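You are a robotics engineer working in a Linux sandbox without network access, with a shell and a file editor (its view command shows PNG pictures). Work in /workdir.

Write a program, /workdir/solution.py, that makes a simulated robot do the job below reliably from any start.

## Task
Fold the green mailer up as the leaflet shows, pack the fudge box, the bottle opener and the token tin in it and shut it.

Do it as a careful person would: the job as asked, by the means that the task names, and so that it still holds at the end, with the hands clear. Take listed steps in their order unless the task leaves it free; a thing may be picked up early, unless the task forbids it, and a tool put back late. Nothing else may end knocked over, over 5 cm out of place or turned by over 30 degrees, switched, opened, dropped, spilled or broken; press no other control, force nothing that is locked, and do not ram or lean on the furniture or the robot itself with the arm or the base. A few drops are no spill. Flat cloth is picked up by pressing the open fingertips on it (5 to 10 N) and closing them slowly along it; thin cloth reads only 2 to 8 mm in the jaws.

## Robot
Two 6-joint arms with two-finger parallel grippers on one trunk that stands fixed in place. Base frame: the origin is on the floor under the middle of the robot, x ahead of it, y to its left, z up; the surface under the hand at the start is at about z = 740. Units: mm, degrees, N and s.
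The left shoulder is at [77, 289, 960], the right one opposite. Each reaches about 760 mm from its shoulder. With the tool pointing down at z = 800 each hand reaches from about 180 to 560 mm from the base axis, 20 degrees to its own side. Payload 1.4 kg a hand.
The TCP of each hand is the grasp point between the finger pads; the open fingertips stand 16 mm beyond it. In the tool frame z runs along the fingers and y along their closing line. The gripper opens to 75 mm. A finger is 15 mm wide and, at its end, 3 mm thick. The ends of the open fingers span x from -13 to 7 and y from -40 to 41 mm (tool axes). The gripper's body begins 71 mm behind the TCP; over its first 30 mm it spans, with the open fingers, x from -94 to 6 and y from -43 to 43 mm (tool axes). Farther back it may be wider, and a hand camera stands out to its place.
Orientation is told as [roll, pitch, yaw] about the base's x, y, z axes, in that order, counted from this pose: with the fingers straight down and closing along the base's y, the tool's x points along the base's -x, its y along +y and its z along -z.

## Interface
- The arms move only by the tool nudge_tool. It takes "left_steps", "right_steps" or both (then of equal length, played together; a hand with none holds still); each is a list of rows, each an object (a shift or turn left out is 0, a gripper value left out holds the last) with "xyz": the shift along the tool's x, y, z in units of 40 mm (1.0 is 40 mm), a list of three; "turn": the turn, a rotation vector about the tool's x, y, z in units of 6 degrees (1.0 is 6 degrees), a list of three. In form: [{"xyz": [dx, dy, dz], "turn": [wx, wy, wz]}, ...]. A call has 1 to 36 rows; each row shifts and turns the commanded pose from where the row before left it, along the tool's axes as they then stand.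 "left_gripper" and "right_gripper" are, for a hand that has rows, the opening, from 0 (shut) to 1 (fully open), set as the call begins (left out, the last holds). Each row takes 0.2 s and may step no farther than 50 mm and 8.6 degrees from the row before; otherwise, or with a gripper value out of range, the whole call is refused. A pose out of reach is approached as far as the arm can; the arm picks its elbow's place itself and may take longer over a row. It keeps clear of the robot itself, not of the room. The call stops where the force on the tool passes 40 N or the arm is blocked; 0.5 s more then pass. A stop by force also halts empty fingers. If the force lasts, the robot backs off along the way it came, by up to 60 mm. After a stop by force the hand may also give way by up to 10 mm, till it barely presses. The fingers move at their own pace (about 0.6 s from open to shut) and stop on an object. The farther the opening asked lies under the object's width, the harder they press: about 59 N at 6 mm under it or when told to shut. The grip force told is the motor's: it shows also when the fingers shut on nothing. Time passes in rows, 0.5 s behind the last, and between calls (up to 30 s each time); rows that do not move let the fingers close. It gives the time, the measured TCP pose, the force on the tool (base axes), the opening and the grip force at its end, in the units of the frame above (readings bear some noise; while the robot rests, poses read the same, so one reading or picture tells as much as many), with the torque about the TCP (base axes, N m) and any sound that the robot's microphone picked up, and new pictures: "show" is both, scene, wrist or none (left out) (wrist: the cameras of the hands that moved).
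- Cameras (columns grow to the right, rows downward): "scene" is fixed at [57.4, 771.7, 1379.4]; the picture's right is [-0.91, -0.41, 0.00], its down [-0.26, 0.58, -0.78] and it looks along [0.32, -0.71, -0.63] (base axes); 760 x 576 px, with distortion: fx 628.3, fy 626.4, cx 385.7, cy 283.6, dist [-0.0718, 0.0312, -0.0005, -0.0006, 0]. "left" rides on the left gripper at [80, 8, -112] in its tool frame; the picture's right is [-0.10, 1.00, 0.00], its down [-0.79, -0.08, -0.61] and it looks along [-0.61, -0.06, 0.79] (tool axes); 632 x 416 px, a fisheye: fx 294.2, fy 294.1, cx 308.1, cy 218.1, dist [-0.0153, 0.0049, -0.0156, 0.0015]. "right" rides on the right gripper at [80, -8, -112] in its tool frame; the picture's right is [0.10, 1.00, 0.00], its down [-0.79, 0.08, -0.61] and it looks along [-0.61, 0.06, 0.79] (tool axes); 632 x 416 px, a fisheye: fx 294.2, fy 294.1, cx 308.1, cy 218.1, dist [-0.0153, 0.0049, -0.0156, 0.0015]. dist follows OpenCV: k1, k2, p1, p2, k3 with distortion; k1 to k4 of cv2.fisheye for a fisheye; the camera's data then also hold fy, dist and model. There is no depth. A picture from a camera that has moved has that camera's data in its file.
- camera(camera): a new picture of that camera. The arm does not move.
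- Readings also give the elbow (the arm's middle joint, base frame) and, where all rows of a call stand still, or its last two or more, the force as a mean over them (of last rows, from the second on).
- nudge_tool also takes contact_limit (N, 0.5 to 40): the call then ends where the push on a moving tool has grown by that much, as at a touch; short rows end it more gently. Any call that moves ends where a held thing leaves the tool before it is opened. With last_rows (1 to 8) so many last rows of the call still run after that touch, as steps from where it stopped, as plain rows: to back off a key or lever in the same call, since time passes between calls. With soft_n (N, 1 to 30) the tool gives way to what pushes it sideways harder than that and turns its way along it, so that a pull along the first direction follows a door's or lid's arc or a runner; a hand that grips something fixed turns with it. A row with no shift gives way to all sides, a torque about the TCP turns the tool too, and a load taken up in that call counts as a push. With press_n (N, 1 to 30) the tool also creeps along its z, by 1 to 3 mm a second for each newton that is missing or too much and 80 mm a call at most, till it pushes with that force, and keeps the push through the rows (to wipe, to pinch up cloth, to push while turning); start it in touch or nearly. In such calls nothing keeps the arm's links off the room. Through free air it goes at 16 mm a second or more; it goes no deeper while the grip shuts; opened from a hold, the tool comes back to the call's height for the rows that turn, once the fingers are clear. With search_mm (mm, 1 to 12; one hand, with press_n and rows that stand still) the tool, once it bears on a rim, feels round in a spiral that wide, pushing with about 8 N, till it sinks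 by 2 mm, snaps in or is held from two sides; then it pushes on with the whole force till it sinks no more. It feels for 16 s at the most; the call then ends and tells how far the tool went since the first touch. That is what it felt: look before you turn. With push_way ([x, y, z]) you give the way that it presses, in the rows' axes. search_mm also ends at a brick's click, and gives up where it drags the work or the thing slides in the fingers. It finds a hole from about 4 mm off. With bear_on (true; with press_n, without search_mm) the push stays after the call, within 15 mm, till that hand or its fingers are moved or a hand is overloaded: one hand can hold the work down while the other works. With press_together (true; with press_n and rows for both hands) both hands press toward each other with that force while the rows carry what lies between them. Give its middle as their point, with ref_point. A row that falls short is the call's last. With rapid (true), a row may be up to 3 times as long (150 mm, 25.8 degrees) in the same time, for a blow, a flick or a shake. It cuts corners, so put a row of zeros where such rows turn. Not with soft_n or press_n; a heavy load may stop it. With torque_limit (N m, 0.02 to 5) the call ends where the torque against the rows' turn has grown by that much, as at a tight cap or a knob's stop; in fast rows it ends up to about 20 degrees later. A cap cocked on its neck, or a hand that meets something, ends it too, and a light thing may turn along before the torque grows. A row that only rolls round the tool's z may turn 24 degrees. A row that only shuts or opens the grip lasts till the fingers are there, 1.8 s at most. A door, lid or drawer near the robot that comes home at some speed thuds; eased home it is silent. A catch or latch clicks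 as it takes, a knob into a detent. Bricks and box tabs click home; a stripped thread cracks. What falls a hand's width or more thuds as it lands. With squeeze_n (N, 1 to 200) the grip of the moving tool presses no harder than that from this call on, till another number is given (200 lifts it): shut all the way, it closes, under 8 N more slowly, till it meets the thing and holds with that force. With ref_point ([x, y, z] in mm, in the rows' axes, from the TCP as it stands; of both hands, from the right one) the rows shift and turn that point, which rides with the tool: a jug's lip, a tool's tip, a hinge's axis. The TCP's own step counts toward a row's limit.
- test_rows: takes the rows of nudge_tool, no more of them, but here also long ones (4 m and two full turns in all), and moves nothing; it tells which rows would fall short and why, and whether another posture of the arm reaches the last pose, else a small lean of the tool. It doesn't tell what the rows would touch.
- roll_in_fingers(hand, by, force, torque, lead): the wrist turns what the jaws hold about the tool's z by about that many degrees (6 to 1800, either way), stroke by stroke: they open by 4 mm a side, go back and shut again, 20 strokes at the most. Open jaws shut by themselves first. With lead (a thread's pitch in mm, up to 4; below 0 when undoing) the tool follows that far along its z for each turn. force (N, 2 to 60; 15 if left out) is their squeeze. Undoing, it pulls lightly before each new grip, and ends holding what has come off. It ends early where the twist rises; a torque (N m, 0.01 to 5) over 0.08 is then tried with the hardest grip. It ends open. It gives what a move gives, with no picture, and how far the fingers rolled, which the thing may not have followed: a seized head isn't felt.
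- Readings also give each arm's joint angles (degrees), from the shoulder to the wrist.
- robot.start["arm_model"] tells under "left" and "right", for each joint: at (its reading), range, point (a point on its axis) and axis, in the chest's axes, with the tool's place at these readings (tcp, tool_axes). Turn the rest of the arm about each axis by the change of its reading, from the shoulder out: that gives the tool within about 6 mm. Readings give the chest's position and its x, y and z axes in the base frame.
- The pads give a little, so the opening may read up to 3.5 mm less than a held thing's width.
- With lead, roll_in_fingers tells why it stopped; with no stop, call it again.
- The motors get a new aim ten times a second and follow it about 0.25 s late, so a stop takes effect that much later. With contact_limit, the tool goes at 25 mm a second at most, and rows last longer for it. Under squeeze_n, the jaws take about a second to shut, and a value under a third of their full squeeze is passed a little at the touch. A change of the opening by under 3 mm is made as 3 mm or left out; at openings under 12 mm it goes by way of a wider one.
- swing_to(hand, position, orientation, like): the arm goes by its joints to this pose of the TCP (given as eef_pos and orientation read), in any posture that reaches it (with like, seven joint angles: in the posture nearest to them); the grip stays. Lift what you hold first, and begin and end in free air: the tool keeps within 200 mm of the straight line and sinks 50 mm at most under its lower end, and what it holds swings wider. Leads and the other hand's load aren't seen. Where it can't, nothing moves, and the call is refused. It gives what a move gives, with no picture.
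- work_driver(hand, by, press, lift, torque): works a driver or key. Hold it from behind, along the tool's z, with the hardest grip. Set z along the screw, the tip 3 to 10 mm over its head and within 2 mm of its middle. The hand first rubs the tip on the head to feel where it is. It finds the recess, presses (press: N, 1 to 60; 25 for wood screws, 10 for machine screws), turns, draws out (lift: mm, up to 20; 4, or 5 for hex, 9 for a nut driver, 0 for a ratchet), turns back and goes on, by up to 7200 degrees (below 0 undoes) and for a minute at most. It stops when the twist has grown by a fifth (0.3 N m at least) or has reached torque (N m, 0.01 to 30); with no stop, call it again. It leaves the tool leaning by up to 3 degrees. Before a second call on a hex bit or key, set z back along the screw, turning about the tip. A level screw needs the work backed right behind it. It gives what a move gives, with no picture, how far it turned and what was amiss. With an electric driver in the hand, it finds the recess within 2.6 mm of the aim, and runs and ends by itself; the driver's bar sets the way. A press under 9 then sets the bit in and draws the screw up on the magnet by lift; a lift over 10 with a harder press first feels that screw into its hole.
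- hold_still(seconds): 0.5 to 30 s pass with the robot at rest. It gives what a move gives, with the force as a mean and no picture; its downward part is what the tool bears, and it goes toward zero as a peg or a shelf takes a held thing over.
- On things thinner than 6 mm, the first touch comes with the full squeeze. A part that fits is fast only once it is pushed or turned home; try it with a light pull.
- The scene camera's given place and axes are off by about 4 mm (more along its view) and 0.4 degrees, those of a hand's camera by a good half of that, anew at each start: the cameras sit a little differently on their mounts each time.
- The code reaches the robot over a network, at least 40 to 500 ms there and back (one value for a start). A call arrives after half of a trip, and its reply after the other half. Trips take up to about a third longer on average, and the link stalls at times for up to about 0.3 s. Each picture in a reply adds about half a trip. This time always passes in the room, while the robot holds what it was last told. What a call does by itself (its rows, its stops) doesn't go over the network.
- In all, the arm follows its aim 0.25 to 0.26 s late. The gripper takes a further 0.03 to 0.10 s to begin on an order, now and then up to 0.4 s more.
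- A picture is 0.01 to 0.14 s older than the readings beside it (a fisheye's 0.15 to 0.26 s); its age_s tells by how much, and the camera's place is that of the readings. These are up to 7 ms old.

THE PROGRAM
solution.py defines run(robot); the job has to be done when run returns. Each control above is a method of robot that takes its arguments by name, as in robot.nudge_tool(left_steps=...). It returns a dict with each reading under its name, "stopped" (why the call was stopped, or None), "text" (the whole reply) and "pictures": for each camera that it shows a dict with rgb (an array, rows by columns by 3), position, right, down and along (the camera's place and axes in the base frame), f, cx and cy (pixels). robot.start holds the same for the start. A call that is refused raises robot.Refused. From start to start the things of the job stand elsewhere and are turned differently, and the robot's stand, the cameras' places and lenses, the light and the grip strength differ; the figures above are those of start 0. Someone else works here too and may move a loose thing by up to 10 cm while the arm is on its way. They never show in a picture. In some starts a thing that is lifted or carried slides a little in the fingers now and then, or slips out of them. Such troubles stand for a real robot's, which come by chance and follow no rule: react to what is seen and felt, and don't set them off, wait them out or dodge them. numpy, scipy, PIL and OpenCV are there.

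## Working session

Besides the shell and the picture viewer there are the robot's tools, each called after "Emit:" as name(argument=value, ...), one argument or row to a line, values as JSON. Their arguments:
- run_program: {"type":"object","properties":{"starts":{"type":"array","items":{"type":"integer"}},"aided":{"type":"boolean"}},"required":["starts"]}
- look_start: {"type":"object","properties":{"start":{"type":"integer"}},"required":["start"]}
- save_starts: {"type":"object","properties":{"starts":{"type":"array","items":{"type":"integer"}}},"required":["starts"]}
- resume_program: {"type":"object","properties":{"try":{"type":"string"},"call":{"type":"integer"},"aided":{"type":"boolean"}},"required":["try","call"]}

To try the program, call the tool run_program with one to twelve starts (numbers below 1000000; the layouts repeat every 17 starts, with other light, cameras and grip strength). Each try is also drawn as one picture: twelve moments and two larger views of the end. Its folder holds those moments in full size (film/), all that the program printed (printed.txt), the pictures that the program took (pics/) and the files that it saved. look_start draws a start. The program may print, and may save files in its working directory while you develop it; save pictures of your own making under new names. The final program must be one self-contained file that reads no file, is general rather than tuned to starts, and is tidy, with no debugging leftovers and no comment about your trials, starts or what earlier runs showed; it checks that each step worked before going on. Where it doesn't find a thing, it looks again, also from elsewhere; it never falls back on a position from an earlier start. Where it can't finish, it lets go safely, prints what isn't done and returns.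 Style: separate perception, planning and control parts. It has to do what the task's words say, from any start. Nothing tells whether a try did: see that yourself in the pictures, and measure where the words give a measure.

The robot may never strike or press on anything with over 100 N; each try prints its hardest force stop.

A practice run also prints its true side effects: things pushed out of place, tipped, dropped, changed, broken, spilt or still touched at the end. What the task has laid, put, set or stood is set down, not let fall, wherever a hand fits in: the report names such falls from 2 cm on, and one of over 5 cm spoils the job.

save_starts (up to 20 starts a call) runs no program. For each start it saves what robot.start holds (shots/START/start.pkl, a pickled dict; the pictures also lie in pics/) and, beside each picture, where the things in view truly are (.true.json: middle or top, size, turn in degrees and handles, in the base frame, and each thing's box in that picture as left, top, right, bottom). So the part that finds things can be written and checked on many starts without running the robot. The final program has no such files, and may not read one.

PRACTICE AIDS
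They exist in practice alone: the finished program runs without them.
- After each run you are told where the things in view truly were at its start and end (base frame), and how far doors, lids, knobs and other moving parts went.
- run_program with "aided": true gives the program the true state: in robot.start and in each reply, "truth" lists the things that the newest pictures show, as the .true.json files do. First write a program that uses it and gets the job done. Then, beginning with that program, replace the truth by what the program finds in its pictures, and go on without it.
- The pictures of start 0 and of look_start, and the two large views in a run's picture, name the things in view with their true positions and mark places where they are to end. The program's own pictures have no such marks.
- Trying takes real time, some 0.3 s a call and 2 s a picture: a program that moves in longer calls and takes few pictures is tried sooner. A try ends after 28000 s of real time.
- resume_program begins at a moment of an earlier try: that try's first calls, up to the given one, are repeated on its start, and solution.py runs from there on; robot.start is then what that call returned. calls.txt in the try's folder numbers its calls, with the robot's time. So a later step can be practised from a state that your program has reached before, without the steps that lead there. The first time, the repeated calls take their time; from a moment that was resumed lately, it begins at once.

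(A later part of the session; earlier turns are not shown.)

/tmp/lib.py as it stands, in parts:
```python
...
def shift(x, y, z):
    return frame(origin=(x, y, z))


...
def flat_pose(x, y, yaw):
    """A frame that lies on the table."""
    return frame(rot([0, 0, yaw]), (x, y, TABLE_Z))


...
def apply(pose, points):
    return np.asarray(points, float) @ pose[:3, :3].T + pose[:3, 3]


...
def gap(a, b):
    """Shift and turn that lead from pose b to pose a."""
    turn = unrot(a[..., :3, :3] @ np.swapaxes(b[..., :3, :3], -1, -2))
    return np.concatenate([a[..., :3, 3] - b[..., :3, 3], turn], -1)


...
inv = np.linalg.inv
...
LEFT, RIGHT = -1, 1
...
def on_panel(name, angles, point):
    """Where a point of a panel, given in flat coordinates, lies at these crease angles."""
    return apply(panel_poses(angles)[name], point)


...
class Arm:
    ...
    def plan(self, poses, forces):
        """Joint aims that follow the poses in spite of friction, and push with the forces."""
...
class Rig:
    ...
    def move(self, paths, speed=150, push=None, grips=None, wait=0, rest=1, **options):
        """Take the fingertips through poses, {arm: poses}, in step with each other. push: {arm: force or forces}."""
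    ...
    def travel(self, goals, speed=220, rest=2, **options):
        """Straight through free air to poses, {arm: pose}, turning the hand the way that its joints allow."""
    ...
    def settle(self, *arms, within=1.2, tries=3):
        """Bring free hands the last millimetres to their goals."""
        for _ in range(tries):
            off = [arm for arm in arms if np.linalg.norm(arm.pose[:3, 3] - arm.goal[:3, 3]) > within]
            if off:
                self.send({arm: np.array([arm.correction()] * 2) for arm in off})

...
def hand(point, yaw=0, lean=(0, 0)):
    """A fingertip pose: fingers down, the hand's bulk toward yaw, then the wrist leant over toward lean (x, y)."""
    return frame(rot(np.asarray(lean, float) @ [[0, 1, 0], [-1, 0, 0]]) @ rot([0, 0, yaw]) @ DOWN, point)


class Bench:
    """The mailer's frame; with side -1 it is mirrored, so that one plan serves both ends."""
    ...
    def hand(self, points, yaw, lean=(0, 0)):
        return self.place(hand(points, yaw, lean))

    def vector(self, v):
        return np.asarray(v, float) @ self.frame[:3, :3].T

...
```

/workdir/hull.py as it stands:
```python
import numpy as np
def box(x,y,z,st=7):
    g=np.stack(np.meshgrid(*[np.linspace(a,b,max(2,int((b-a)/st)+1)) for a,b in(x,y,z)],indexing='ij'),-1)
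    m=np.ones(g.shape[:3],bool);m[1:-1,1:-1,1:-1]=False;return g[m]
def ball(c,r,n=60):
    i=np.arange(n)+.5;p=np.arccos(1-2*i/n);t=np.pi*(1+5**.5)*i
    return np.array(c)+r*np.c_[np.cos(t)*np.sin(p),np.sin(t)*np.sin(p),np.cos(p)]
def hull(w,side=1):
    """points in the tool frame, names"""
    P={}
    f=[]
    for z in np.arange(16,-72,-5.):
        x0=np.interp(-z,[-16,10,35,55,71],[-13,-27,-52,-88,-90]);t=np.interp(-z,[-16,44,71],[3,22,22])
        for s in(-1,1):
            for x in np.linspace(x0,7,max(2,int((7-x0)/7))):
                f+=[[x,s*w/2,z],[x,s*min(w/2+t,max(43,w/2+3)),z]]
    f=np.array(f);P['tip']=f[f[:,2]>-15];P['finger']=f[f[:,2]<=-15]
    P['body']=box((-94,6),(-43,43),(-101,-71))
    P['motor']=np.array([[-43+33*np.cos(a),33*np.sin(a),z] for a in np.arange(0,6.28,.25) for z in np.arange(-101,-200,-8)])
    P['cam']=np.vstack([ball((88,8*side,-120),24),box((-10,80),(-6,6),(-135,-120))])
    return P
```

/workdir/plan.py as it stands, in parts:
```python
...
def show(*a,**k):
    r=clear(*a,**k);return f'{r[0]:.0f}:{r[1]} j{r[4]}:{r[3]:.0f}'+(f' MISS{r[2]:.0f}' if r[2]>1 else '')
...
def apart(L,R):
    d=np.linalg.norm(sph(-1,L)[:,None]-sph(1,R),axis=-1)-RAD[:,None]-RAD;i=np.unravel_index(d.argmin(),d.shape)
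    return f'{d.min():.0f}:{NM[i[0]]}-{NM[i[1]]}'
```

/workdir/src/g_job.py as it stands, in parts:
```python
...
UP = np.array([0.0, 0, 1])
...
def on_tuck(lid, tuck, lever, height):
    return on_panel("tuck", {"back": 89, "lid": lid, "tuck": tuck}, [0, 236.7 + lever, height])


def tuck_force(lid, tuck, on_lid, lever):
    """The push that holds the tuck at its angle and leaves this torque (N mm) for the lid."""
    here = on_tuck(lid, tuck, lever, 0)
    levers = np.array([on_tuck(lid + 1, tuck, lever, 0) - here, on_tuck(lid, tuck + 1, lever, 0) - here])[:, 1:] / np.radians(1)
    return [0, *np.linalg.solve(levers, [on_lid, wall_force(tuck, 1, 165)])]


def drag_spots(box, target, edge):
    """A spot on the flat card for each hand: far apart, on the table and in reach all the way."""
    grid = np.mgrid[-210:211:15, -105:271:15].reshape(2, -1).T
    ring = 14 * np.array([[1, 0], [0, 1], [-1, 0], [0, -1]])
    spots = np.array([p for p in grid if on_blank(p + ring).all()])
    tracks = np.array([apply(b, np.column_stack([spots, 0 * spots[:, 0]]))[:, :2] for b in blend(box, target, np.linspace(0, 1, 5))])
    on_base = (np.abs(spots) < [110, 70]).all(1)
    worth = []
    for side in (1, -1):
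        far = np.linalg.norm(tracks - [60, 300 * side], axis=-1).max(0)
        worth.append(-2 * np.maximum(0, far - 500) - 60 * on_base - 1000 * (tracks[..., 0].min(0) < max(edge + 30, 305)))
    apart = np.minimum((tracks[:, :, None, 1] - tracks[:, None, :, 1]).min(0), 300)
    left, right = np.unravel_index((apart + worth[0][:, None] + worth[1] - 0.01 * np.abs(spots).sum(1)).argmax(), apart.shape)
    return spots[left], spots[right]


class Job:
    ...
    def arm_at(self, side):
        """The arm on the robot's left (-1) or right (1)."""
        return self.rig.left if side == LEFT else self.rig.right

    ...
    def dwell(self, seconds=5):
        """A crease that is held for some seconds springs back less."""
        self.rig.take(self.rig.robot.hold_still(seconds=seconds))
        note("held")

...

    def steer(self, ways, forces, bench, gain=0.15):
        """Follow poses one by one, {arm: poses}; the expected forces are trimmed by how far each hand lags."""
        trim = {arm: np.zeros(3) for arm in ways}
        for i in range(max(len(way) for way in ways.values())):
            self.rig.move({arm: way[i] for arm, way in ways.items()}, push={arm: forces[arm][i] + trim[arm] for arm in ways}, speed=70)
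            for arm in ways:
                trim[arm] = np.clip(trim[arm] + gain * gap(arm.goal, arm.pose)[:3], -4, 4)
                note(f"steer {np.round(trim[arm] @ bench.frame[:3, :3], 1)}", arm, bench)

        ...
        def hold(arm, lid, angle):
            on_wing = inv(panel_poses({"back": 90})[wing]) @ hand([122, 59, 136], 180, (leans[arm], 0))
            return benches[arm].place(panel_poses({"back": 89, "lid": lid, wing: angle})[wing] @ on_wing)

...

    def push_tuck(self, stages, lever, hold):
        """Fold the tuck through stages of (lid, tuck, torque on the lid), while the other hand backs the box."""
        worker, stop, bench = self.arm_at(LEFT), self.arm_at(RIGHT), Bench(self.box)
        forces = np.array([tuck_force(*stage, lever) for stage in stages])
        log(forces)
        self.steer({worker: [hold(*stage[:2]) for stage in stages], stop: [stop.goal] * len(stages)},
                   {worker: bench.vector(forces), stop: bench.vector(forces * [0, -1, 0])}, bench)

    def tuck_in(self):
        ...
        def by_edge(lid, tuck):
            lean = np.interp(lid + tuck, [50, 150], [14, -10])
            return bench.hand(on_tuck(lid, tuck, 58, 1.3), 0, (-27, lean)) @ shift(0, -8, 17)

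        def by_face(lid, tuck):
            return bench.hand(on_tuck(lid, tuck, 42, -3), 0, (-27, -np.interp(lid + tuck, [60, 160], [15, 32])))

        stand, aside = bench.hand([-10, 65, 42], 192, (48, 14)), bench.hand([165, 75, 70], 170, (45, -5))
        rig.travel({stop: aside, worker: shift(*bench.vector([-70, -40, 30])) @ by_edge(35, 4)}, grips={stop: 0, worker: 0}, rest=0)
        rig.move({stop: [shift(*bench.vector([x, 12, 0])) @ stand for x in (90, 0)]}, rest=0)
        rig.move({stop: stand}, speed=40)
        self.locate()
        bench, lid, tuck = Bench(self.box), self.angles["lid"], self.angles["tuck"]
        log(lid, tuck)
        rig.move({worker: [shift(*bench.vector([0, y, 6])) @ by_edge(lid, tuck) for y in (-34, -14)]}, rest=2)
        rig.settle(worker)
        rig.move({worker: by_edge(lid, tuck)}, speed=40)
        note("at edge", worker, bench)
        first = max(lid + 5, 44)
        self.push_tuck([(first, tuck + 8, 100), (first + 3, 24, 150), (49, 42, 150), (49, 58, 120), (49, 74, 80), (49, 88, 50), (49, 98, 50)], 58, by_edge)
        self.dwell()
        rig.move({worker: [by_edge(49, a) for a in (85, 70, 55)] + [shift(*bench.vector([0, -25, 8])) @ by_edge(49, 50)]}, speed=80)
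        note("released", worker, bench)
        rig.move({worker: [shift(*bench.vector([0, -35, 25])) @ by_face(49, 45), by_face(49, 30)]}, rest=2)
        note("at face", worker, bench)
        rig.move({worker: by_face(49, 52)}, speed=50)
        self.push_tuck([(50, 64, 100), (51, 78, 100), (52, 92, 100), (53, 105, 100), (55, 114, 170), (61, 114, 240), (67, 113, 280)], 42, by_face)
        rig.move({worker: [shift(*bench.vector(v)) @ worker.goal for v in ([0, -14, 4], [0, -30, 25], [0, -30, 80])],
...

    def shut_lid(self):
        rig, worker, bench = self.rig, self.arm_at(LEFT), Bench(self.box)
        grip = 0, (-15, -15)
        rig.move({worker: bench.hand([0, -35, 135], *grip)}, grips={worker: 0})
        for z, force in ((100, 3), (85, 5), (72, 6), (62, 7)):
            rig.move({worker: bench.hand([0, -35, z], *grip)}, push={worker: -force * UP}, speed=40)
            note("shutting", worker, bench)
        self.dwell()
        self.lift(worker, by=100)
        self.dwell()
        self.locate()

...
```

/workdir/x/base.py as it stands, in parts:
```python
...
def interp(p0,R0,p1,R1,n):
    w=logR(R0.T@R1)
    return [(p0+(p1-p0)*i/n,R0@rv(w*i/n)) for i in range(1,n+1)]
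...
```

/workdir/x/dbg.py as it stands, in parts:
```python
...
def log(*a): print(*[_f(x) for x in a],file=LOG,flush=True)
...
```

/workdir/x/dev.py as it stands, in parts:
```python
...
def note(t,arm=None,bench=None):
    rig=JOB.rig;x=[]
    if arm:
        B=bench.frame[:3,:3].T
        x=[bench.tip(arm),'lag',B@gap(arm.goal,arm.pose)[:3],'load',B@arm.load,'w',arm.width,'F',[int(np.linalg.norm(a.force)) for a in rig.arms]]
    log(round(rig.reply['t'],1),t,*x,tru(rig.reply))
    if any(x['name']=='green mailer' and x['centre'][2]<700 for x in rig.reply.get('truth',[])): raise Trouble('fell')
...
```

```bash
cd /workdir && cat > lg2 <<'E'
#!/usr/bin/env python3
"""compact log: ./lg2 [run] [grep]"""
import sys,glob,re
d=sorted(glob.glob('/workdir/runs/*'))
r=[x for x in d if len(sys.argv)>1 and x.split('/')[-1].startswith(sys.argv[1])] or d[-1:]
keep=sys.argv[2].split(',') if len(sys.argv)>2 else ['M','lid','tuck flap']
for x in r:
  print('#',x.split('/')[-1]);last={}
  for l in open(x+'/log.txt'):
    l=l.rstrip().replace(', ',' ').replace('.0 ',' ').replace('.0]',']');l=re.sub(r' load \[.*?\]','',l)
    m=re.search(r'(?<=\s)((?:[LR] )?[a-zA-Z]+(?: ear| wing| flap)?)=',l)
    if m and not l.startswith(('STOP','  TXT')):
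        head,t=l[:m.start()],l[m.start():];kv=dict(re.findall(r'((?:[LR] )?(?:lid |front |back )?[a-zA-Z]+(?: ear| wing| flap)?)=(\[.*?\]|\S+)',t))
        ch={k.strip():v for k,v in kv.items() if any(q in k for q in keep) and last.get(k)!=v};last.update(kv)
        l=head+' '.join(f'{k}={v}' for k,v in ch.items())
    print(l[:190])
E
chmod +x lg2; ./lg2
```

```text
# 043_start16
== tuck_in 784.6
792.8 located L lid wing=85.2 M=[416 -11 741 -88 0] R lid wing=84 lid=32.3 tuck flap=3.9
32.3 3.9
800.4 at edge [8.5 -43.9 199.6] lag [-1.3 -0.7 -2.7] w 0 F [9 9] 
[[0 3.4 -4] [0 2.5 -2.9] [0 3.3 -2.8] [0 4 -2.6] [0 4.8 -2.2] [0 5.3 -1.8] [0 5.6 -1.7]]
802.2 steer [ 1.8 -1.5  1.2] [-4.8 -67.2 160.2] lag [12.1 -9.8 8.3] w 0 F [6 11] L lid wing=85.8 M=[419 -7 741 -90 0] R lid wing=84.7 lid=33.5 tuck flap=13.5
802.2 steer [0.7 0.2 0.1] [-16.7 67.2 41.2] lag [4.7 1.6 0.8] w 0 F [6 11] 
803.6 steer [ 1.3 -1.9  1.4] [10.5 -84.2 148.7] lag [-3.1 -3.1 1.4] w 0 F [7 12] tuck flap=9.9
803.6 steer [1.5 0.6 0.4] [-17.1 66.4 40.3] lag [5.1 2.5 1.7] w 0 F [7 12] 
805.1 steer [ 1.  -2.8  1.4] [10.1 -86.4 126.9] lag [-2.5 -5.9 -0.4] w 0 F [6 7] L lid wing=85.4 M=[419 -8 741 -90 0] R lid wing=84.3 lid=32.7 tuck flap=8.6
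805.1 steer [2.3 1.1 0.6] [-17.6 65.7 40.3] lag [5.7 3.1 1.7] w 0 F [6 7] 
806.6 steer [ 0.8 -3.8  1.3] [8.6 -82.7 110.4] lag [-0.9 -6.3 -0.5] w 0 F [6 6] R lid wing=84.2 lid=32.6
806.6 steer [3.  1.5 0.9] [-16.4 66 40.3] lag [4.4 2.9 1.7] w 0 F [6 6] 
808.1 steer [ 0.6 -4.   1. ] [9.5 -74.4 96.8] lag [-1.6 -6.9 -2.1] w 0 F [2 3] L lid wing=85.3 M=[418 -8 741 -90 0] lid=32.5
808.1 steer [3.6 2.  1.1] [-16.1 65.6 40.4] lag [4.1 3.3 1.6] w 0 F [2 3] 
809.5 steer [ 0.7 -4.   0.7] [7.5 -64.7 85.6] lag [0.4 -6.7 -2.3] w 0 F [2 3] M=[417 -8 741 -90 0] R lid wing=84.1 lid=32.4
809.5 steer [3.9 2.6 1.4] [-13.8 64.7 40.2] lag [1.8 4.1 1.8] w 0 F [2 3] 
810.7 steer [ 0.8 -4.   0.4] [7.7 -56.4 78.5] lag [0.3 -6.4 -1.7] w 0 F [2 1] L lid wing=84.8 R lid wing=83.6 lid=31.5 tuck flap=8.3
810.7 steer [4.  3.2 1.7] [-13.1 64.9 39.7] lag [1.1 4 2.3] w 0 F [2 1] 
816.6 held L lid wing=83.5 R lid wing=82.7 lid=29.9
818.6 released [10.4 -115.4 129] lag [-2.7 -0.8 -2.9] w 0 F [4 2] L lid wing=83.4
821.1 at face [1.6 -64.3 153.5] lag [-1.6 -1 0.4] w 0 F [5 2] lid=29.8
[[0 5.7 -3.4] [0 6.2 -3.2] [0 6.8 -3.1] [0 7.6 -3.1] [0 8.2 -3.7] [0 8.4 -3.5] [0 8.6 -2.9]]
824 steer [ 1.9 -2.2  0.5] [-12.5 -52.2 123.7] lag [12.5 -14.6 3.4] w 0 F [2 5] M=[412 -7 741 -88 0]
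824 steer [ 1.2  1.6 -0.1] [-20 58.3 42.4] lag [8 10.5 -0.5] w 0 F [2 5] 
825.2 steer [ 2.6 -3.7  0.4] [-4.6 -53.2 116] lag [4.6 -10.3 -0.5] w 0 F [2 5] L lid wing=83.3 M=[411 -7 741 -88 0] lid=29.7
825.2 steer [ 2.5  3.2 -0.2] [-20.5 58 43.1] lag [8.5 10.8 -1.1] w 0 F [2 5] 
826.4 steer [ 2.5 -4.1  0.5] [0.6 -53.3 105.1] lag [-0.6 -4.5 0.4] w 0 F [2 1] R lid wing=82.6
826.4 steer [ 3.4  3.9 -0.3] [-18.6 58.9 42.7] lag [6.6 9.9 -0.7] w 0 F [2 1] 
827.8 steer [ 2.3 -4.1  0.4] [1.1 -45.6 98.8] lag [-1.1 -5.1 -0.9] w 0 F [3 4] 
827.8 steer [ 3.4  3.9 -0.1] [-12.3 59.2 40.6] lag [0.3 9.6 1.4] w 0 F [3 4] 
829 steer [ 2.3 -4.1  0.6] [0.4 -42.3 89.7] lag [-0.4 -3.4 1.8] w 0 F [3 2] 
829 steer [3.3 3.9 0.1] [-11.8 58.4 40.6] lag [-0.2 10.5 1.4] w 0 F [3 2] 
830.2 steer [ 2.3 -4.1  0.3] [0.1 -40.5 82.4] lag [-0.1 -7.4 -2.1] w 0 F [2 6] 
830.2 steer [3.2 3.9 0.3] [-11.5 58.3 40.6] lag [-0.5 10.6 1.4] w 0 F [2 6] 
831.4 steer [ 2.5 -4.1 -0.4] [-0.6 -39.9 73.6] lag [0.6 -9.8 -4.6] w 0 F [2 1] 
831.4 steer [3.  3.9 0.6] [-11.1 58.6 40.3] lag [-0.9 10.2 1.7] w 0 F [2 1] 
834.9 located 
== shut_lid 834.9
839.2 shutting [2 -37.5 106.3] lag [-2 2.5 -6.3] w 0 F [7 8] L lid wing=81.5 M=[413 -7 749 -88 7] R lid wing=80.4 lid=27.2 tuck flap=45.9
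840.7 shutting [-4.1 -43.6 76.3] lag [4.1 8.6 8.7] w 0 F [5 7] L lid wing=83.8 M=[439 -7 741 -92 0] R lid wing=83 lid=30.9 tuck flap=58.6
842.2 shutting [-4.4 -43.4 63.3] lag [4.4 8.4 8.7] w 0 F [6 6] lid=31.1 tuck flap=71.2
843.7 shutting [-2.9 -41.5 53.4] lag [2.8 6.6 8.6] w 0 F [6 7] L lid wing=84 R lid wing=83.2 lid=31.4 tuck flap=81.0
849.4 held L lid wing=84.2 R lid wing=83.3 lid=31.5 tuck flap=82.1
858.1 held L lid wing=82.7 M=[442 -7 741 -91 0] R lid wing=82.3 lid=29.3 tuck flap=45.2
858.1 located 
== end 858.1
```

```bash
cd /workdir && python3 - <<'E'
p='src/g_job.py';s=open(p).read()
s=s.replace("lean = np.interp(lid + tuck, [50, 150], [14, -10])","lean = np.interp(lid + tuck, [70, 110, 150], [21, 7, -8])")
a=s.index("        rig.travel({stop: aside, worker");b=s.index('        note("at edge"')
s=s[:a]+'''        rig.travel({stop: aside, worker: shift(*bench.vector([-70, -10, 30])) @ by_face(30, 4)}, grips={stop: 0, worker: 0}, rest=0)
        rig.move({stop: [shift(*bench.vector([x, 12, 0])) @ stand for x in (90, 0)],
                  worker: [shift(0, 0, z) @ by_face(30, 4) for z in (25, 10)]}, rest=0)
        rig.move({stop: stand, worker: by_face(32, 4)}, speed=40)
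        rig.move({worker: [by_face(lid, 10) for lid in (40, 49)]}, push={worker: -1.0 * UP}, speed=60, rest=2)
        note("lid down", worker, bench)
        rig.move({worker: shift(*bench.vector([0, -45, 35])) @ worker.goal})
        rig.move({worker: shift(*bench.vector([0, -35, 15])) @ by_edge(49, 5)})
        self.locate()
        bench, lid, tuck = Bench(self.box), self.angles["lid"], self.angles["tuck"]
        log(lid, tuck)
        rig.move({worker: shift(*bench.vector([0, -12, 8])) @ by_edge(lid, tuck)}, rest=2)
        rig.settle(worker)
        rig.move({worker: by_edge(lid, tuck)}, speed=40)
'''+s[b:]
s=s.replace('''        first = max(lid + 5, 44)
        self.push_tuck([(first, tuck + 8, 100), (first + 3, 24, 150), (49, 42, 150)''','''        self.push_tuck([(lid, tuck + 9, 80), (50, 26, 130), (50, 42, 130)''')
open(p,'w').write(s)
E
./mk 41 tuck_in shut_lid; grep -n "^\[\[" /tmp/dry/log.txt
cat > /tmp/t.py <<'E'
exec(open('/workdir/plan.py').read())
bx=flat_pose(425,-10,-87);B=Bench(bx)
def by_edge(lid, tuck):
    lean = np.interp(lid + tuck, [70, 110, 150], [21, 7, -8])
    return B.hand(on_tuck(lid, tuck, 58, 1.3), 0, (-27, lean)) @ shift(0, -8, 17)
R=B.hand([-10, 65, 42], 192, (48,14))
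for l,t in((44,4),(49,5),(50,26),(49,42),(49,74),(49,98)): print(apply(inv(bx),by_edge(l,t)[:3,3]),on_tuck(l,t,58,1.3),apart(by_edge(l,t),R),show(-1,by_edge(l,t),bx,{'back':89,'lid':l,'tuck':t}))
E
python3 /tmp/t.py
```

```text
resume 041_start16 call 388 t 784.6 784.6 tuck_in.pkl
dry ok 34 calls 69 s
tuck_in:move({stop: [shift(*bench.vector([x, 12, 0])) @  => right lid:finger=10
tuck_in:move({stop: stand, worker: by_face(32, 4)}, spee => right lid:finger=0
tuck_in:move({worker: [by_face(lid, 10) for lid in (40,  => left tuck:finger=8
push_tuck:steer({worker: [hold(*stage[:2]) for stage in st => left tuck:finger=4 | right lid:finger=0 | left tuck:body=0 | left tuck:body=1 | left tuck:body=2 | left tuck:body=3
tuck_in:move({worker: [by_edge(49, a) for a in (85, 70,  => left tuck:body=0
tuck_in:move({worker: [shift(*bench.vector(v)) @ worker. => right lid:finger=0
shut_lid:move({worker: bench.hand([0, -35, z], *grip)}, p => left lid:finger=6 tuck:finger=6 | left lid:finger=0 tuck:finger=0
shut_lid:lift(worker, by=100) => left lid:finger=0 tuck:finger=1

5:[[0.0, 3.3, -5.0], [0.0, 3.1, -2.9], [0.0, 3.6, -2.7], [0.0, 4.0, -2.6], [0.0, 4.8, -2.2], [0.0, 5.3, -1.8], [0.0, 5.6, -1.7]]
23:[[0.0, 5.7, -3.4], [0.0, 6.2, -3.2], [0.0, 6.8, -3.1], [0.0, 7.6, -3.1], [0.0, 8.2, -3.7], [0.0, 8.4, -3.5], [0.0, 8.6, -2.9]]
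[  7. -74. 176.] [  0. -61. 188.] 40:bodyC-fore2 15:finger-tuck j4:13
[  7. -85. 165.] [  0. -71. 176.] 44:bodyC-fore2 15:finger-tuck j4:18
[  7. -95. 143.] [  0. -82. 155.] 49:j5m-fore1 13:finger-tuck j4:27
[  7. -95. 128.] [  0. -83. 141.] 49:j5m-fore2 11:finger-tuck j4:37
[  8. -83.  95.] [  0. -74. 110.] 50:j5m-fore2 7:finger-tuck j4:56
[  8. -64.  77.] [  0. -58.  93.] 53:j5m-fore2 4:finger-tuck j4:68
```

Emit:
resume_program(
  try="041_start16",
  call=388,
  aided=true,
)

```text
start 16: the program ran to its end; ended at 864 s after 41 calls; force stops 0; side effects: none; picture: runs/044_start16/film.png
truly, at the start (base frame, mm): green mailer middle [448.0, 8.0, 741.0], turned -94.0 degrees; fudge box middle [599.0, 433.0, 748.0], turned 173.0 degrees; green mailer inside top [452.0, 7.0, 743.0], turned -94.0 degrees; bottle opener middle [699.0, -274.0, 748.0], turned -14.0 degrees; token tin middle [587.0, -212.0, 748.0], turned 62.0 degrees; green mailer left front ear middle [367.0, 134.0, 741.0], turned to -0.0 degrees (shut 90.0, open 0.0); green mailer front wall middle [358.0, 13.0, 741.0], turned to -0.0 degrees (shut 90.0, open 0.0); green mailer left outer wall middle [456.0, 137.0, 741.0], turned to -0.0 degrees (shut 90.0, open 0.0); green mailer left wall top middle [459.0, 172.0, 741.0], turned to 0.0 degrees (shut 90.0, open 0.0); green mailer right front ear middle [351.0, -108.0, 741.0], turned to -0.0 degrees (shut 90.0, open 0.0); green mailer left inner wall middle [461.0, 206.0, 741.0], turned to 0.0 degrees (shut 90.0, open 0.0); green mailer left back ear middle [545.0, 123.0, 741.0], turned to 0.0 degrees (shut 90.0, open 0.0); green mailer right outer wall middle [440.0, -122.0, 741.0], turned to -0.0 degrees (shut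 90.0, open 0.0); green mailer back wall middle [538.0, 2.0, 741.0], turned to -0.0 degrees (shut 90.0, open 0.0); green mailer right wall top middle [437.0, -157.0, 741.0], turned to 0.0 degrees (shut 90.0, open 0.0); green mailer right inner wall middle [435.0, -191.0, 741.0], turned to 0.0 degrees (shut 90.0, open 0.0)
truly, at the end (base frame, mm): green mailer middle [463.0, -11.0, 741.0], turned -88.0 degrees; green mailer tuck flap middle [401.0, -13.0, 849.0], turned to 67.2 degrees (shut 90.0, open 0.0); green mailer right wall top middle [466.0, -106.0, 804.0], turned to 94.6 degrees (shut 90.0, open 0.0); green mailer right lid wing middle [463.0, -99.0, 815.0], turned to 88.2 degrees (shut 90.0, open 0.0); green mailer right outer wall middle [466.0, -109.0, 773.0], turned to 89.6 degrees (shut 90.0, open 0.0); green mailer right inner wall middle [466.0, -102.0, 773.0], turned to 84.7 degrees (shut 90.0, open 0.0); green mailer lid middle [472.0, -11.0, 835.0], turned to 57.4 degrees (shut 90.0, open 0.0); green mailer front wall middle [404.0, -13.0, 773.0], turned to 90.2 degrees (shut 90.0, open 0.0); green mailer left lid wing middle [456.0, 77.0, 815.0], turned to 88.2 degrees (shut 90.0, open 0.0); green mailer left wall top middle [459.0, 84.0, 804.0], turned to 93.6 degrees (shut 90.0, open 0.0); green mailer back wall middle [521.0, -9.0, 773.0], turned to 90.7 degrees (shut 90.0, open 0.0); green mailer left outer wall middle [459.0, 87.0, 773.0], turned to 89.6 degrees (shut 90.0, open 0.0)
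truly, parts that move: green mailer left front ear turns from 90 (shut) to 0 (open) degrees: -0 at the start, -0 to -0 on the way, -0 at the end; green mailer front wall turns from 90 (shut) to 0 (open) degrees: -0 at the start, -0 to 90.2 on the way, 90.2 at the end; green mailer left outer wall turns from 90 (shut) to 0 (open) degrees: -0 at the start, -0 to 89.6 on the way, 89.6 at the end; green mailer left wall top turns from 90 (shut) to 0 (open) degrees: 0 at the start, 0 to 93.7 on the way, 93.6 at the end; green mailer right front ear turns from 90 (shut) to 0 (open) degrees: -0 at the start, -0 to 89.5 on the way, 89.5 at the end; green mailer left inner wall turns from 90 (shut) to 0 (open) degrees: 0 at the start, 0 to 85.8 on the way, 85.8 at the end; green mailer left back ear turns from 90 (shut) to 0 (open) degrees: 0 at the start, 0 to 0 on the way, 0 at the end; green mailer right outer wall turns from 90 (shut) to 0 (open) degrees: -0 at the start, -0 to 89.6 on the way, 89.6 at the end
```

```bash
cd /workdir && ./lg2 | sed 's/[LR] lid wing=[0-9.]* *//g'
```

```text
# 044_start16
== tuck_in 784.6
794.6 lid down [-0.6 -52.2 167.4] lag [0.6 -6.2 -0.4] w 0 F [6 11] M=[419 -10 741 -87 0] lid=46.8 tuck flap=10.5
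798.3 located tuck flap=10.1
46.8 10.1
805.4 at edge [8.2 -83.3 167.5] lag [-1.3 -0.2 -2] w 0 F [8 10] 
[[0 4 -3.7] [0 3.1 -2.9] [0 3.6 -2.7] [0 4 -2.6] [0 4.8 -2.2] [0 5.3 -1.8] [0 5.6 -1.7]]
806.6 steer [ 0.5 -0.1  0.4] [3.4 -87.2 154.7] lag [3.5 -0.8 2.8] w 0 F [7 2] M=[420 -8 741 -89 0] lid=49.5 tuck flap=16.0
806.6 steer [0.5 0.2 0.3] [-13.3 64.9 39.8] lag [3.4 1.1 2.2] w 0 F [7 2] 
808 steer [ 1.2 -0.2  0.7] [2.8 -94.9 141] lag [4.2 -0.5 1.8] w 0 F [7 2] lid=54.3 tuck flap=17.2
808 steer [1.  0.3 0.7] [-13.1 65 39.5] lag [3.1 1 2.5] w 0 F [7 2] 
809.4 steer [1.8 0.4 0.5] [2.8 -100.2 126.8] lag [4.5 4.2 -1.2] w 0 F [5 3] lid=58.4 tuck flap=20.0
809.4 steer [1.4 0.5 1.1] [-13.1 64.9 39.4] lag [3.1 1.1 2.6] w 0 F [5 3] 
810.9 steer [2.1 1.4 0.1] [5.6 -97.2 113.7] lag [1.9 6.1 -2.6] w 0 F [4 10] M=[426 -8 741 -87 0] lid=61 tuck flap=25.4
810.9 steer [ 2.1 -0.1  1.4] [-14.4 69.6 39.7] lag [4.5 -3.6 2.3] w 0 F [4 10] 
812.4 steer [ 2.8  2.9 -0.2] [3.2 -92.9 97.9] lag [4.5 10 -2.4] w 0 F [4 8] M=[428 -7 741 -88 0] lid=62 tuck flap=38.0
812.4 steer [ 2.7 -1.1  1.7] [-13.6 72.8 40] lag [3.6 -6.8 2] w 0 F [4 8] 
813.8 steer [ 3.8  3.5 -0.6] [1 -76.7 86] lag [6.9 4.2 -2.2] w 0 F [3 8] M=[433 -7 741 -89 0] lid=58.1 tuck flap=61.1
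813.8 steer [ 3.1 -2.7  2. ] [-12.7 77.1 40.3] lag [2.7 -11.1 1.7] w 0 F [3 8] 
815.4 steer [ 4.   1.3 -2.1] [6.4 -49 86.9] lag [1.5 -14.5 -9.9] w 0 F [3 8] M=[431 -9 741 -88 0] lid=46.3 tuck flap=95.6
815.4 steer [ 3.4 -4.   2.3] [-12.1 74.2 40.3] lag [2.2 -8.2 1.7] w 0 F [3 8] 
821.2 held M=[428 -10 741 -88 0] lid=43.5 tuck flap=103.2
823.8 released [10.3 -114.8 130.8] lag [-3 -3.7 -3.2] w 0 F [5 6] M=[414 -11 741 -86 0] lid=43.4 tuck flap=59.0
826.4 at face [1.2 -64.8 153.9] lag [-1.2 -0.5 0] w 0 F [6 6] 
[[0 5.7 -3.4] [0 6.2 -3.2] [0 6.8 -3.1] [0 7.6 -3.1] [0 8.2 -3.7] [0 8.4 -3.5] [0 8.6 -2.9]]
829.2 steer [ 0.5 -1.3 -0.1] [-3.3 -57.9 127.5] lag [3.3 -8.9 -0.4] w 0 F [4 6] M=[414 -10 741 -87 0] lid=45.6 tuck flap=83.2
829.2 steer [ 0.8  1.4 -0.1] [-15.3 56.8 42.7] lag [5.3 9.2 -0.7] w 0 F [4 6] 
830.4 steer [ 1.  -2.   0.2] [-3.5 -58.9 114] lag [3.5 -4.7 1.6] w 0 F [4 7] lid=50.7 tuck flap=92.1
830.4 steer [ 1.6  2.7 -0.2] [-15.5 57 42.8] lag [5.5 9 -0.8] w 0 F [4 7] 
831.6 steer [ 1.5 -2.3  0.5] [-3 -56 103.1] lag [3 -1.7 2.4] w 0 F [5 6] M=[416 -10 741 -86 0] lid=55.2 tuck flap=99.8
831.6 steer [ 2.6  3.8 -0.4] [-16.5 58.8 42.9] lag [6.6 7.2 -0.9] w 0 F [5 6] 
833 steer [ 1.9 -2.3  1.1] [-2.8 -50.5 94.2] lag [2.8 -0.2 3.7] w 0 F [3 1] M=[420 -10 741 -87 0] lid=55.3 tuck flap=106.4
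833 steer [ 3.2  3.8 -0.3] [-14.3 63.3 41.8] lag [4.3 2.7 0.2] w 0 F [3 1] 
834.2 steer [ 2.2 -2.6  1.3] [-1.8 -44 90.3] lag [1.9 -1.7 1.2] w 0 F [6 11] tuck flap=115.7
834.2 steer [ 3.9  3.8 -0.3] [-14.2 63.5 41.9] lag [4.2 2.5 0.1] w 0 F [6 11] 
835.5 steer [ 2.1 -3.3  0.7] [0.3 -42.9 83.8] lag [-0.4 -5 -3.5] w 0 F [3 8] lid=55.4 tuck flap=118.6
835.5 steer [ 4.2  3.8 -0.1] [-12.9 63.9 40.2] lag [3 2.1 1.8] w 0 F [3 8] 
836.8 steer [ 2.1 -4.1  0.5] [0.2 -44.7 70.6] lag [-0.2 -5 -1.6] w 0 F [3 2] M=[421 -10 741 -87 0] lid=55.9 tuck flap=116.8
836.8 steer [4.2 3.8 0.2] [-12.6 63.8 40.1] lag [2.6 2.2 1.9] w 0 F [3 2] 
840.1 located M=[420 -10 741 -88 0] lid=44.7 tuck flap=61.2
== shut_lid 840.1
844.5 shutting [2.1 -46.4 95.8] lag [-2.1 11.4 4.2] w 0 F [5 8] M=[434 -6 741 -91 0] lid=71.3 tuck flap=68.1
845.9 shutting [-3.7 -51.2 70.3] lag [3.6 16.2 14.6] w 0 F [3 7] M=[438 -5 741 -92 0] lid=77.8 tuck flap=70.5
847.4 shutting [-5.8 -53.2 54.2] lag [5.8 18.2 17.8] w 0 F [4 8] lid=78.3 tuck flap=78.2
848.8 shutting [-8.2 -55.8 40.6] lag [8.2 20.8 21.4] w 0 F [2 7] M=[439 -5 741 -92 0] lid=78.1 tuck flap=81.5
854.6 held 
863 held M=[463 -11 741 -88 0] lid=57.4 tuck flap=67.2
863 located 
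== end 863.0
```

```bash
cd /workdir && python3 - <<'E'
p='src/g_job.py';s=open(p).read()
i=s.index("    def push_tuck(self");j=s.index("    def shut_lid(self):")
s=s[:i]+'''    def push_tuck(self, stages, lever, hold, more):
        """Fold the tuck through stages of (lid, tuck, torque on the lid), while the other hand backs the box."""
        worker, stop, bench = self.arm_at(LEFT), self.arm_at(RIGHT), Bench(self.box)
        forces = more * np.array([tuck_force(*stage, lever) for stage in stages])
        log(forces)
        self.steer({worker: [hold(*stage[:2]) for stage in stages], stop: [stop.goal] * len(stages)},
                   {worker: bench.vector(forces), stop: bench.vector(forces * [0, -1, 0])}, bench)

    def tuck_in(self):
        """First a finger's side bends the tuck by its edge, then the open fingers lead it behind the front wall."""
        rig, worker, stop, bench = self.rig, self.arm_at(LEFT), self.arm_at(RIGHT), Bench(self.box)

        def by_tip(lid, tuck):
            return bench.hand(on_tuck(lid, tuck, 42, -3), 0, (-27, -15))

        def by_edge(lid, tuck):
            lean = np.interp(lid + tuck, [70, 110, 150], [18, 5, -9])
            return bench.hand(on_tuck(lid, tuck, 58, 1.3), 0, (-27, lean)) @ shift(0, -8.5, 19)

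        def astride(lid, tuck):
            lean = np.interp(lid + tuck, [140, 170], [40, 30])
            return bench.hand(on_tuck(lid, tuck, 42, -1), 0, (-18, -lean)) @ shift(0, 24, 0)

        stand, aside = bench.hand([-10, 65, 42], 192, (48, 14)), bench.hand([165, 75, 70], 170, (45, -5))
        rig.travel({stop: aside, worker: shift(*bench.vector([-70, -10, 30])) @ by_tip(30, 4)}, grips={stop: 0, worker: 0}, rest=0)
        rig.move({stop: [shift(*bench.vector([x, 12, 0])) @ stand for x in (90, 0)],
                  worker: [shift(0, 0, z) @ by_tip(30, 4) for z in (25, 10)]}, rest=0)
        rig.move({stop: stand, worker: by_tip(32, 4)}, speed=40)
        rig.move({worker: [by_tip(lid, 10) for lid in (40, 49)]}, push={worker: -1.0 * UP}, speed=60, rest=2)
        note("lid down", worker, bench)
        rig.move({worker: [shift(*bench.vector([0, -45, 35])) @ worker.goal, shift(*bench.vector([0, -35, 15])) @ by_edge(49, 5)]})
        self.locate()
        bench, lid, tuck = Bench(self.box), self.angles["lid"], self.angles["tuck"]
        rig.move({worker: shift(*bench.vector([0, -12, 8])) @ by_edge(lid, tuck)}, rest=2)
        rig.settle(worker)
        rig.move({worker: by_edge(lid, tuck)}, speed=40)
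        note("at edge", worker, bench)
        self.push_tuck([(lid, tuck + 9, 60), (48, 30, 80), (48, 44, 100), (48, 58, 100), (48, 72, 100), (48, 84, 100), (47, 95, 100)], 58, by_edge, 1.2)
        self.dwell()
        rig.move({worker: [by_edge(48, a) for a in (85, 70, 55)] + [shift(*bench.vector([0, -25, 8])) @ by_edge(48, 50)],
                  stop: [stand] * 4}, speed=80)
        note("released", worker, bench)
        rig.move({worker: shift(*bench.vector([0, -75, 5])) @ astride(45, 15)}, rest=0)
        rig.move({worker: astride(45, 15)}, grips={worker: 48}, rest=2)
        self.locate()
        bench, lid, tuck = Bench(self.box), self.angles["lid"], self.angles["tuck"]
        rig.move({worker: astride(lid, tuck - 16), stop: bench.hand([-10, 65, 42], 192, (48, 14))}, rest=2)
        rig.settle(worker)
        rig.move({worker: astride(lid, tuck)}, speed=40)
        note("at face", worker, bench)
        self.push_tuck([(lid + 1, tuck + 12, 100), (50, 82, 100), (51, 94, 100), (53, 105, 120), (56, 111, 170), (61, 111, 240), (67, 110, 280)], 42, astride, 0.85)
        rig.move({worker: [shift(*bench.vector(v)) @ worker.goal for v in ([0, -8, 8], [0, -20, 35], [0, -30, 80])],
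                  stop: [stop.goal, shift(*bench.vector([0, 12, 0])) @ stop.goal, aside]}, speed=100)
        self.angles.update(lid=68, tuck=104)
        self.locate()

'''+s[j:]
s=s.replace("grip = 0, (-15, -15)","grip = 0, (-12, -4)").replace("bench.hand([0, -35, 135], *grip)","bench.hand([0, -32, 135], *grip)").replace("bench.hand([0, -35, z], *grip)","bench.hand([0, -32, z], *grip)")
s=s.replace("np.clip(trim[arm] + gain * gap(arm.goal, arm.pose)[:3], -4, 4)","np.clip(trim[arm] + gain * gap(arm.goal, arm.pose)[:3], -3, 3)").replace("def steer(self, ways, forces, bench, gain=0.15)","def steer(self, ways, forces, bench, gain=0.12)")
open(p,'w').write(s)
E
./mk 41 tuck_in shut_lid; grep -n "^\[\[" /tmp/dry/log.txt
```

```text
resume 041_start16 call 388 t 784.6 784.6 tuck_in.pkl
dry ok 36 calls 73 s
tuck_in:move({stop: [shift(*bench.vector([x, 12, 0])) @  => right lid:finger=10
tuck_in:move({stop: stand, worker: by_tip(32, 4)}, speed => right lid:finger=0
tuck_in:move({worker: [by_tip(lid, 10) for lid in (40, 4 => left tuck:finger=8
push_tuck:steer({worker: [hold(*stage[:2]) for stage in st => left tuck:finger=4 | right lid:finger=0 | left tuck:body=0 | left tuck:body=1 | left tuck:body=4 | left tuck:body=5 | left tuck:bo
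tuck_in:move({worker: [by_edge(48, a) for a in (85, 70,  => left tuck:body=3 | right lid:finger=0
tuck_in:move({worker: astride(lid, tuck - 16), stop: ben => right lid:finger=0
tuck_in:move({worker: [shift(*bench.vector(v)) @ worker. => left tuck:finger=10 | right lid:finger=0
shut_lid:move({worker: bench.hand([0, -32, z], *grip)}, p => left lid:finger=6 tuck:finger=6 | left lid:finger=0 tuck:finger=2 | left lid:finger=0 tuck:finger=0
shut_lid:lift(worker, by=100) => left lid:finger=0 tuck:finger=0

4:[[0.0, 4.7, -6.8], [0.0, 4.8, -3.8], [0.0, 4.7, -3.4], [0.0, 5.0, -3.1], [0.0, 5.4, -2.9], [0.0, 5.8, -2.7], [0.0, 6.2, -2.8]]
22:[[0.0, 3.5, -5.3], [0.0, 5.3, -2.8], [0.0, 5.8, -2.8], [0.0, 6.4, -2.8], [0.0, 6.8, -2.9], [0.0, 6.9, -2.9], [0.0, 7.0, -2.4]]
```

Emit:
resume_program(
  try="041_start16",
  call=388,
  aided=true,
)

```text
start 16: the program ran to its end; ended at 870 s after 46 calls; force stops 0; side effects: none; picture: runs/045_start16/film.png
truly, at the start (base frame, mm): green mailer middle [448.0, 8.0, 741.0], turned -94.0 degrees; fudge box middle [599.0, 433.0, 748.0], turned 173.0 degrees; green mailer inside top [452.0, 7.0, 743.0], turned -94.0 degrees; bottle opener middle [699.0, -274.0, 748.0], turned -14.0 degrees; token tin middle [587.0, -212.0, 748.0], turned 62.0 degrees; green mailer left front ear middle [367.0, 134.0, 741.0], turned to -0.0 degrees (shut 90.0, open 0.0); green mailer front wall middle [358.0, 13.0, 741.0], turned to -0.0 degrees (shut 90.0, open 0.0); green mailer left outer wall middle [456.0, 137.0, 741.0], turned to -0.0 degrees (shut 90.0, open 0.0); green mailer left wall top middle [459.0, 172.0, 741.0], turned to 0.0 degrees (shut 90.0, open 0.0); green mailer right front ear middle [351.0,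 -108.0, 741.0], turned to -0.0 degrees (shut 90.0, open 0.0); green mailer left inner wall middle [461.0, 206.0, 741.0], turned to 0.0 degrees (shut 90.0, open 0.0); green mailer left back ear middle [545.0, 123.0, 741.0], turned to 0.0 degrees (shut 90.0, open 0.0); green mailer right outer wall middle [440.0, -122.0, 741.0], turned to -0.0 degrees (shut 90.0, open 0.0); green mailer back wall middle [538.0, 2.0, 741.0], turned to -0.0 degrees (shut 90.0, open 0.0); green mailer right wall top middle [437.0, -157.0, 741.0], turned to 0.0 degrees (shut 90.0, open 0.0); green mailer right inner wall middle [435.0, -191.0, 741.0], turned to 0.0 degrees (shut 90.0, open 0.0)
truly, at the end (base frame, mm): green mailer middle [424.0, -14.0, 741.0], turned -88.0 degrees; green mailer tuck flap middle [350.0, -17.0, 831.0], turned to 52.3 degrees (shut 90.0, open 0.0); green mailer lid middle [428.0, -14.0, 825.0], turned to 68.0 degrees (shut 90.0, open 0.0); green mailer right wall top middle [428.0, -109.0, 804.0], turned to 94.6 degrees (shut 90.0, open 0.0); green mailer right outer wall middle [428.0, -112.0, 773.0], turned to 89.6 degrees (shut 90.0, open 0.0); green mailer right lid wing middle [422.0, -102.0, 803.0], turned to 88.5 degrees (shut 90.0, open 0.0); green mailer right inner wall middle [428.0, -105.0, 773.0], turned to 84.8 degrees (shut 90.0, open 0.0); green mailer left lid wing middle [415.0, 73.0, 803.0], turned to 88.5 degrees (shut 90.0, open 0.0); green mailer front wall middle [365.0, -17.0, 773.0], turned to 91.1 degrees (shut 90.0, open 0.0); green mailer left wall top middle [420.0, 81.0, 804.0], turned to 93.5 degrees (shut 90.0, open 0.0); green mailer back wall middle [482.0, -12.0, 773.0], turned to 91.2 degrees (shut 90.0, open 0.0);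 green mailer left outer wall middle [420.0, 84.0, 773.0], turned to 89.6 degrees (shut 90.0, open 0.0)
truly, parts that move: green mailer left front ear turns from 90 (shut) to 0 (open) degrees: -0 at the start, -0 to -0 on the way, -0 at the end; green mailer front wall turns from 90 (shut) to 0 (open) degrees: -0 at the start, -0 to 91.2 on the way, 91.1 at the end; green mailer left outer wall turns from 90 (shut) to 0 (open) degrees: -0 at the start, -0 to 89.6 on the way, 89.6 at the end; green mailer left wall top turns from 90 (shut) to 0 (open) degrees: 0 at the start, 0 to 93.7 on the way, 93.5 at the end; green mailer right front ear turns from 90 (shut) to 0 (open) degrees: -0 at the start, -0 to 89.5 on the way, 89.5 at the end; green mailer left inner wall turns from 90 (shut) to 0 (open) degrees: 0 at the start, 0 to 85.8 on the way, 85.8 at the end; green mailer left back ear turns from 90 (shut) to 0 (open) degrees: 0 at the start, 0 to 0 on the way, 0 at the end; green mailer right outer wall turns from 90 (shut) to 0 (open) degrees: -0 at the start, -0 to 89.6 on the way, 89.6 at the end
```

```bash
cd /workdir && ./lg2 | sed 's/[LR] lid wing=[0-9.]* *//g; s/ F \[.*\] / /'
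```

```text
# 045_start16
== tuck_in 784.6
794.6 lid down [-1.6 -53 166.5] lag [1.6 -5.5 0.4] w 0 lid=47 tuck flap=9.2
797 located 
804.1 at edge [8.9 -83.7 163.7] lag [-1 -0.1 -0.1] w 0 
[[0 5.5 -4.8] [0 4.8 -3.8] [0 4.7 -3.4] [0 5 -3.1] [0 5.4 -2.9] [0 5.8 -2.7] [0 6.2 -2.8]]
805.4 steer [ 0.7 -0.4  0.4] [1.7 -85.2 152.5] lag [6.2 -3.1 3.2] w 0 lid=47.5 tuck flap=19.8
805.4 steer [0.6 0.4 0.3] [-17.1 64.7 39.7] lag [5.1 3.1 2.3] w 0 
806.8 steer [ 1.5 -0.5  0.6] [1.4 -92.7 140] lag [6.6 -0.6 1.5] w 0 lid=52.4 tuck flap=20.1
806.8 steer [1.2 0.7 0.6] [-17.1 65.3 39.7] lag [5.1 2.6 2.3] w 0 
808.2 steer [2.3 0.1 0.5] [1.5 -98 126.6] lag [6.8 4.4 -0.1] w 0 lid=56.7 tuck flap=21.8
808.2 steer [1.8 1.  0.8] [-17.2 65.2 39.7] lag [5.1 2.6 2.3] w 0 
809.7 steer [2.6 0.7 0.2] [6.3 -95.4 114.1] lag [2.1 5.2 -2.5] w 0 lid=59.3 tuck flap=26.9
809.7 steer [2.5 0.8 1.1] [-17.4 69.5 39.8] lag [5.4 -1.7 2.2] w 0 
811.2 steer [ 2.9  1.6 -0.2] [6.5 -91.1 101.6] lag [2.1 7.7 -3.9] w 0 lid=60.8 tuck flap=35.3
811.2 steer [3.  0.1 1.3] [-16.1 74 39.9] lag [4.1 -6.1 2.1] w 0 
812.7 steer [ 3.1  2.5 -0.7] [5 -82.7 90.9] lag [3.7 7.5 -3.7] w 0 lid=60.6 tuck flap=46.3
812.7 steer [ 3.  -1.3  1.5] [-15.2 79 40.3] lag [3.1 -11.1 1.7] w 0 
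813.9 steer [ 3.1  2.4 -1.1] [5.1 -64 84.9] lag [3.7 -1.4 -3.7] w 0 lid=53.2 tuck flap=74.3
813.9 steer [ 2.9 -2.6  1.8] [-15.3 79.1 40.2] lag [3.2 -11.2 1.8] w 0 
819.8 held lid=48.4 tuck flap=86.1
822.2 released [11.8 -115 131.5] lag [-3.5 -2.5 -3.6] w 0 lid=48.7 tuck flap=48.4
826.5 located M=[426 -12 741 -87 0] lid=48.5 tuck flap=48.3
833.5 at face [-1.1 -46.2 157.7] lag [-1.4 -1.9 -2.7] w 47.9 tuck flap=48.2
[[0 4.7 -3] [0 5.3 -2.8] [0 5.8 -2.8] [0 6.4 -2.8] [0 6.8 -2.9] [0 6.9 -2.9] [0 7 -2.4]]
834.7 steer [-0.1 -0.5 -0.2] [-1.7 -43.7 145.7] lag [-0.9 -4.2 -1.6] w 47.9 lid=49.1 tuck flap=63.7
834.7 steer [-0.   0.3 -0.1] [-9.7 62.9 43.1] lag [-0.3 2.1 -1.1] w 0 
836.2 steer [-0.2 -0.8 -0.4] [-2 -39 130.4] lag [-0.5 -2.2 -1.5] w 47.9 lid=51.7 tuck flap=82.1
836.2 steer [-0.   0.6 -0.1] [-10.1 62.3 42] lag [0.1 2.7 -0] w 0 
837.5 steer [-0.  -0.9 -0.2] [-3.7 -34.6 118.6] lag [1.3 -0.8 1.4] w 47.9 lid=54.9 tuck flap=93.5
837.5 steer [ 0.   0.8 -0.2] [-10.5 63.1 42.2] lag [0.5 1.9 -0.2] w 0 
839 steer [ 0.2 -1.1 -0.4] [-3.5 -26.8 111.7] lag [1.4 -2 -1.4] w 47.9 lid=55.1 tuck flap=107.9
839 steer [ 0.1  1.  -0.2] [-10.7 63.2 42.2] lag [0.7 1.8 -0.2] w 0 
840.3 steer [ 0.9 -1.3 -0.1] [-7.9 -23.7 99.7] lag [5.9 -1.9 2.3] w 47.9 lid=55.6 tuck flap=115.1
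840.3 steer [ 0.2  1.2 -0.2] [-10.7 63.3 42.2] lag [0.7 1.7 -0.2] w 0 
841.6 steer [ 1.4 -1.8 -0.4] [-6.4 -23.1 95.1] lag [4.5 -4.2 -2.8] w 47.9 lid=58.3 tuck flap=115.7
841.6 steer [ 0.4  1.4 -0.1] [-11.5 63.7 40.8] lag [1.5 1.3 1.2] w 0 
842.8 steer [ 1.8 -2.6 -1.4] [-5.1 -22.5 89.1] lag [3.1 -6.6 -8.1] w 48.2 lid=61.9 tuck flap=118.6
842.8 steer [0.6 1.6 0.1] [-11.4 63.6 40.8] lag [1.4 1.4 1.2] w 0 
846 located M=[425 -14 741 -88 0] lid=55.7 tuck flap=66.1
== shut_lid 846.0
850.5 shutting [1.1 -35.8 100.3] lag [-1.1 3.8 -0.3] w 0 lid=70.2 tuck flap=65.8
852 shutting [1.1 -39.1 79.2] lag [-1.2 7.1 5.8] w 0 lid=82.1
853.4 shutting [1.6 -40.6 72.1] lag [-1.6 8.6 -0.1] w 0 lid=85.7 tuck flap=54.7
854.8 shutting [1.5 -40.7 69.8] lag [-1.6 8.7 -7.8] w 0 lid=86.5 tuck flap=49.5
860.6 held lid=86.8 tuck flap=43.6
869.2 held M=[424 -14 741 -88 0] lid=68 tuck flap=52.3
869.2 located 
== end 869.2
```

```bash
cd /workdir && python3 - <<'E'
p='src/g_job.py';s=open(p).read()
i=s.index("def tuck_force(");j=s.index("def drag_spots(");s=s[:i]+s[j:]
i=s.index("    def push_tuck(self");j=s.index("    def tuck_in(self):")
s=s[:i]+'''    def push_tuck(self, hold, stages):
        """Push through stages of (two numbers for the pose, force back, force down); the other hand backs the box."""
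        worker, stop, bench = self.arm_at(LEFT), self.arm_at(RIGHT), Bench(self.box)
        forces = np.array([[0, back, -down] for *_, back, down in stages])
        self.steer({worker: [hold(*stage[:2]) for stage in stages], stop: [stop.goal] * len(stages)},
                   {worker: bench.vector(forces), stop: bench.vector(forces * [0, -1, 0])}, bench)

'''+s[j:]
i=s.index("        self.push_tuck([(lid, tuck + 9, 60)");j=s.index("\n",i)
s=s[:i]+'''        self.push_tuck(by_edge, [(lid, tuck + 9, 6, 4), (48, 30, 7, 3.5), (48, 44, 7, 3), (48, 58, 7, 2.8), (48, 72, 7, 2.6),
                                 (48, 84, 7, 2.5), (47, 95, 6.5, 2.5)])'''+s[j:]
i=s.index("        self.push_tuck([(lid + 1, tuck + 12");j=s.index("    def shut_lid(self):")
s=s[:i]+'''        self.push_tuck(astride, [(lid + 1, tuck + 12, 3.3, 2.6), (50, 82, 4, 2.6), (51, 94, 4.5, 2.6), (53, 105, 5, 2.6),
                                 (57, 110, 4.5, 3), (63, 110, 4, 3.6), (68, 109, 3.5, 4.2)])
        self.push_tuck(on_lid, [(69, 27, 0, 4), (71, 15, 0, 4), (77, 5, 0, 5), (84, -2, 0, 6), (90, -5, 0, 8)])
        rig.move({worker: [shift(0, 0, z) @ worker.goal for z in (10, 50, 110)],
                  stop: [stop.goal, shift(*bench.vector([0, 12, 0])) @ stop.goal, aside]}, speed=100)
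        self.angles.update(lid=88, tuck=92)
        self.locate()

'''+s[j:]
s=s.replace('''        stand, aside = bench.hand([-10, 65, 42]''','''        def on_lid(lid, lean):
            return bench.hand(on_panel("lid", {"back": 89, "lid": lid}, [0, 199, -1]), 0, (-18, -lean)) @ shift(0, -24, 0)

        stand, aside = bench.hand([-10, 65, 42]''')
s=s.replace('''        rig.move({worker: bench.hand([0, -32, 135], *grip)}, grips={worker: 0})
        for z, force in ((100, 3), (85, 5), (72, 6), (62, 7)):''','''        rig.move({worker: bench.hand([0, -32, 110], *grip)}, grips={worker: 0})
        for z, force in ((85, 2), (72, 5), (64, 9)):''')
open(p,'w').write(s)
E
./mk 41 tuck_in shut_lid >/dev/null; tail -3 /tmp/dry/log.txt
```

```text
70.7 held 
78.2 held 
== end 78.2
```

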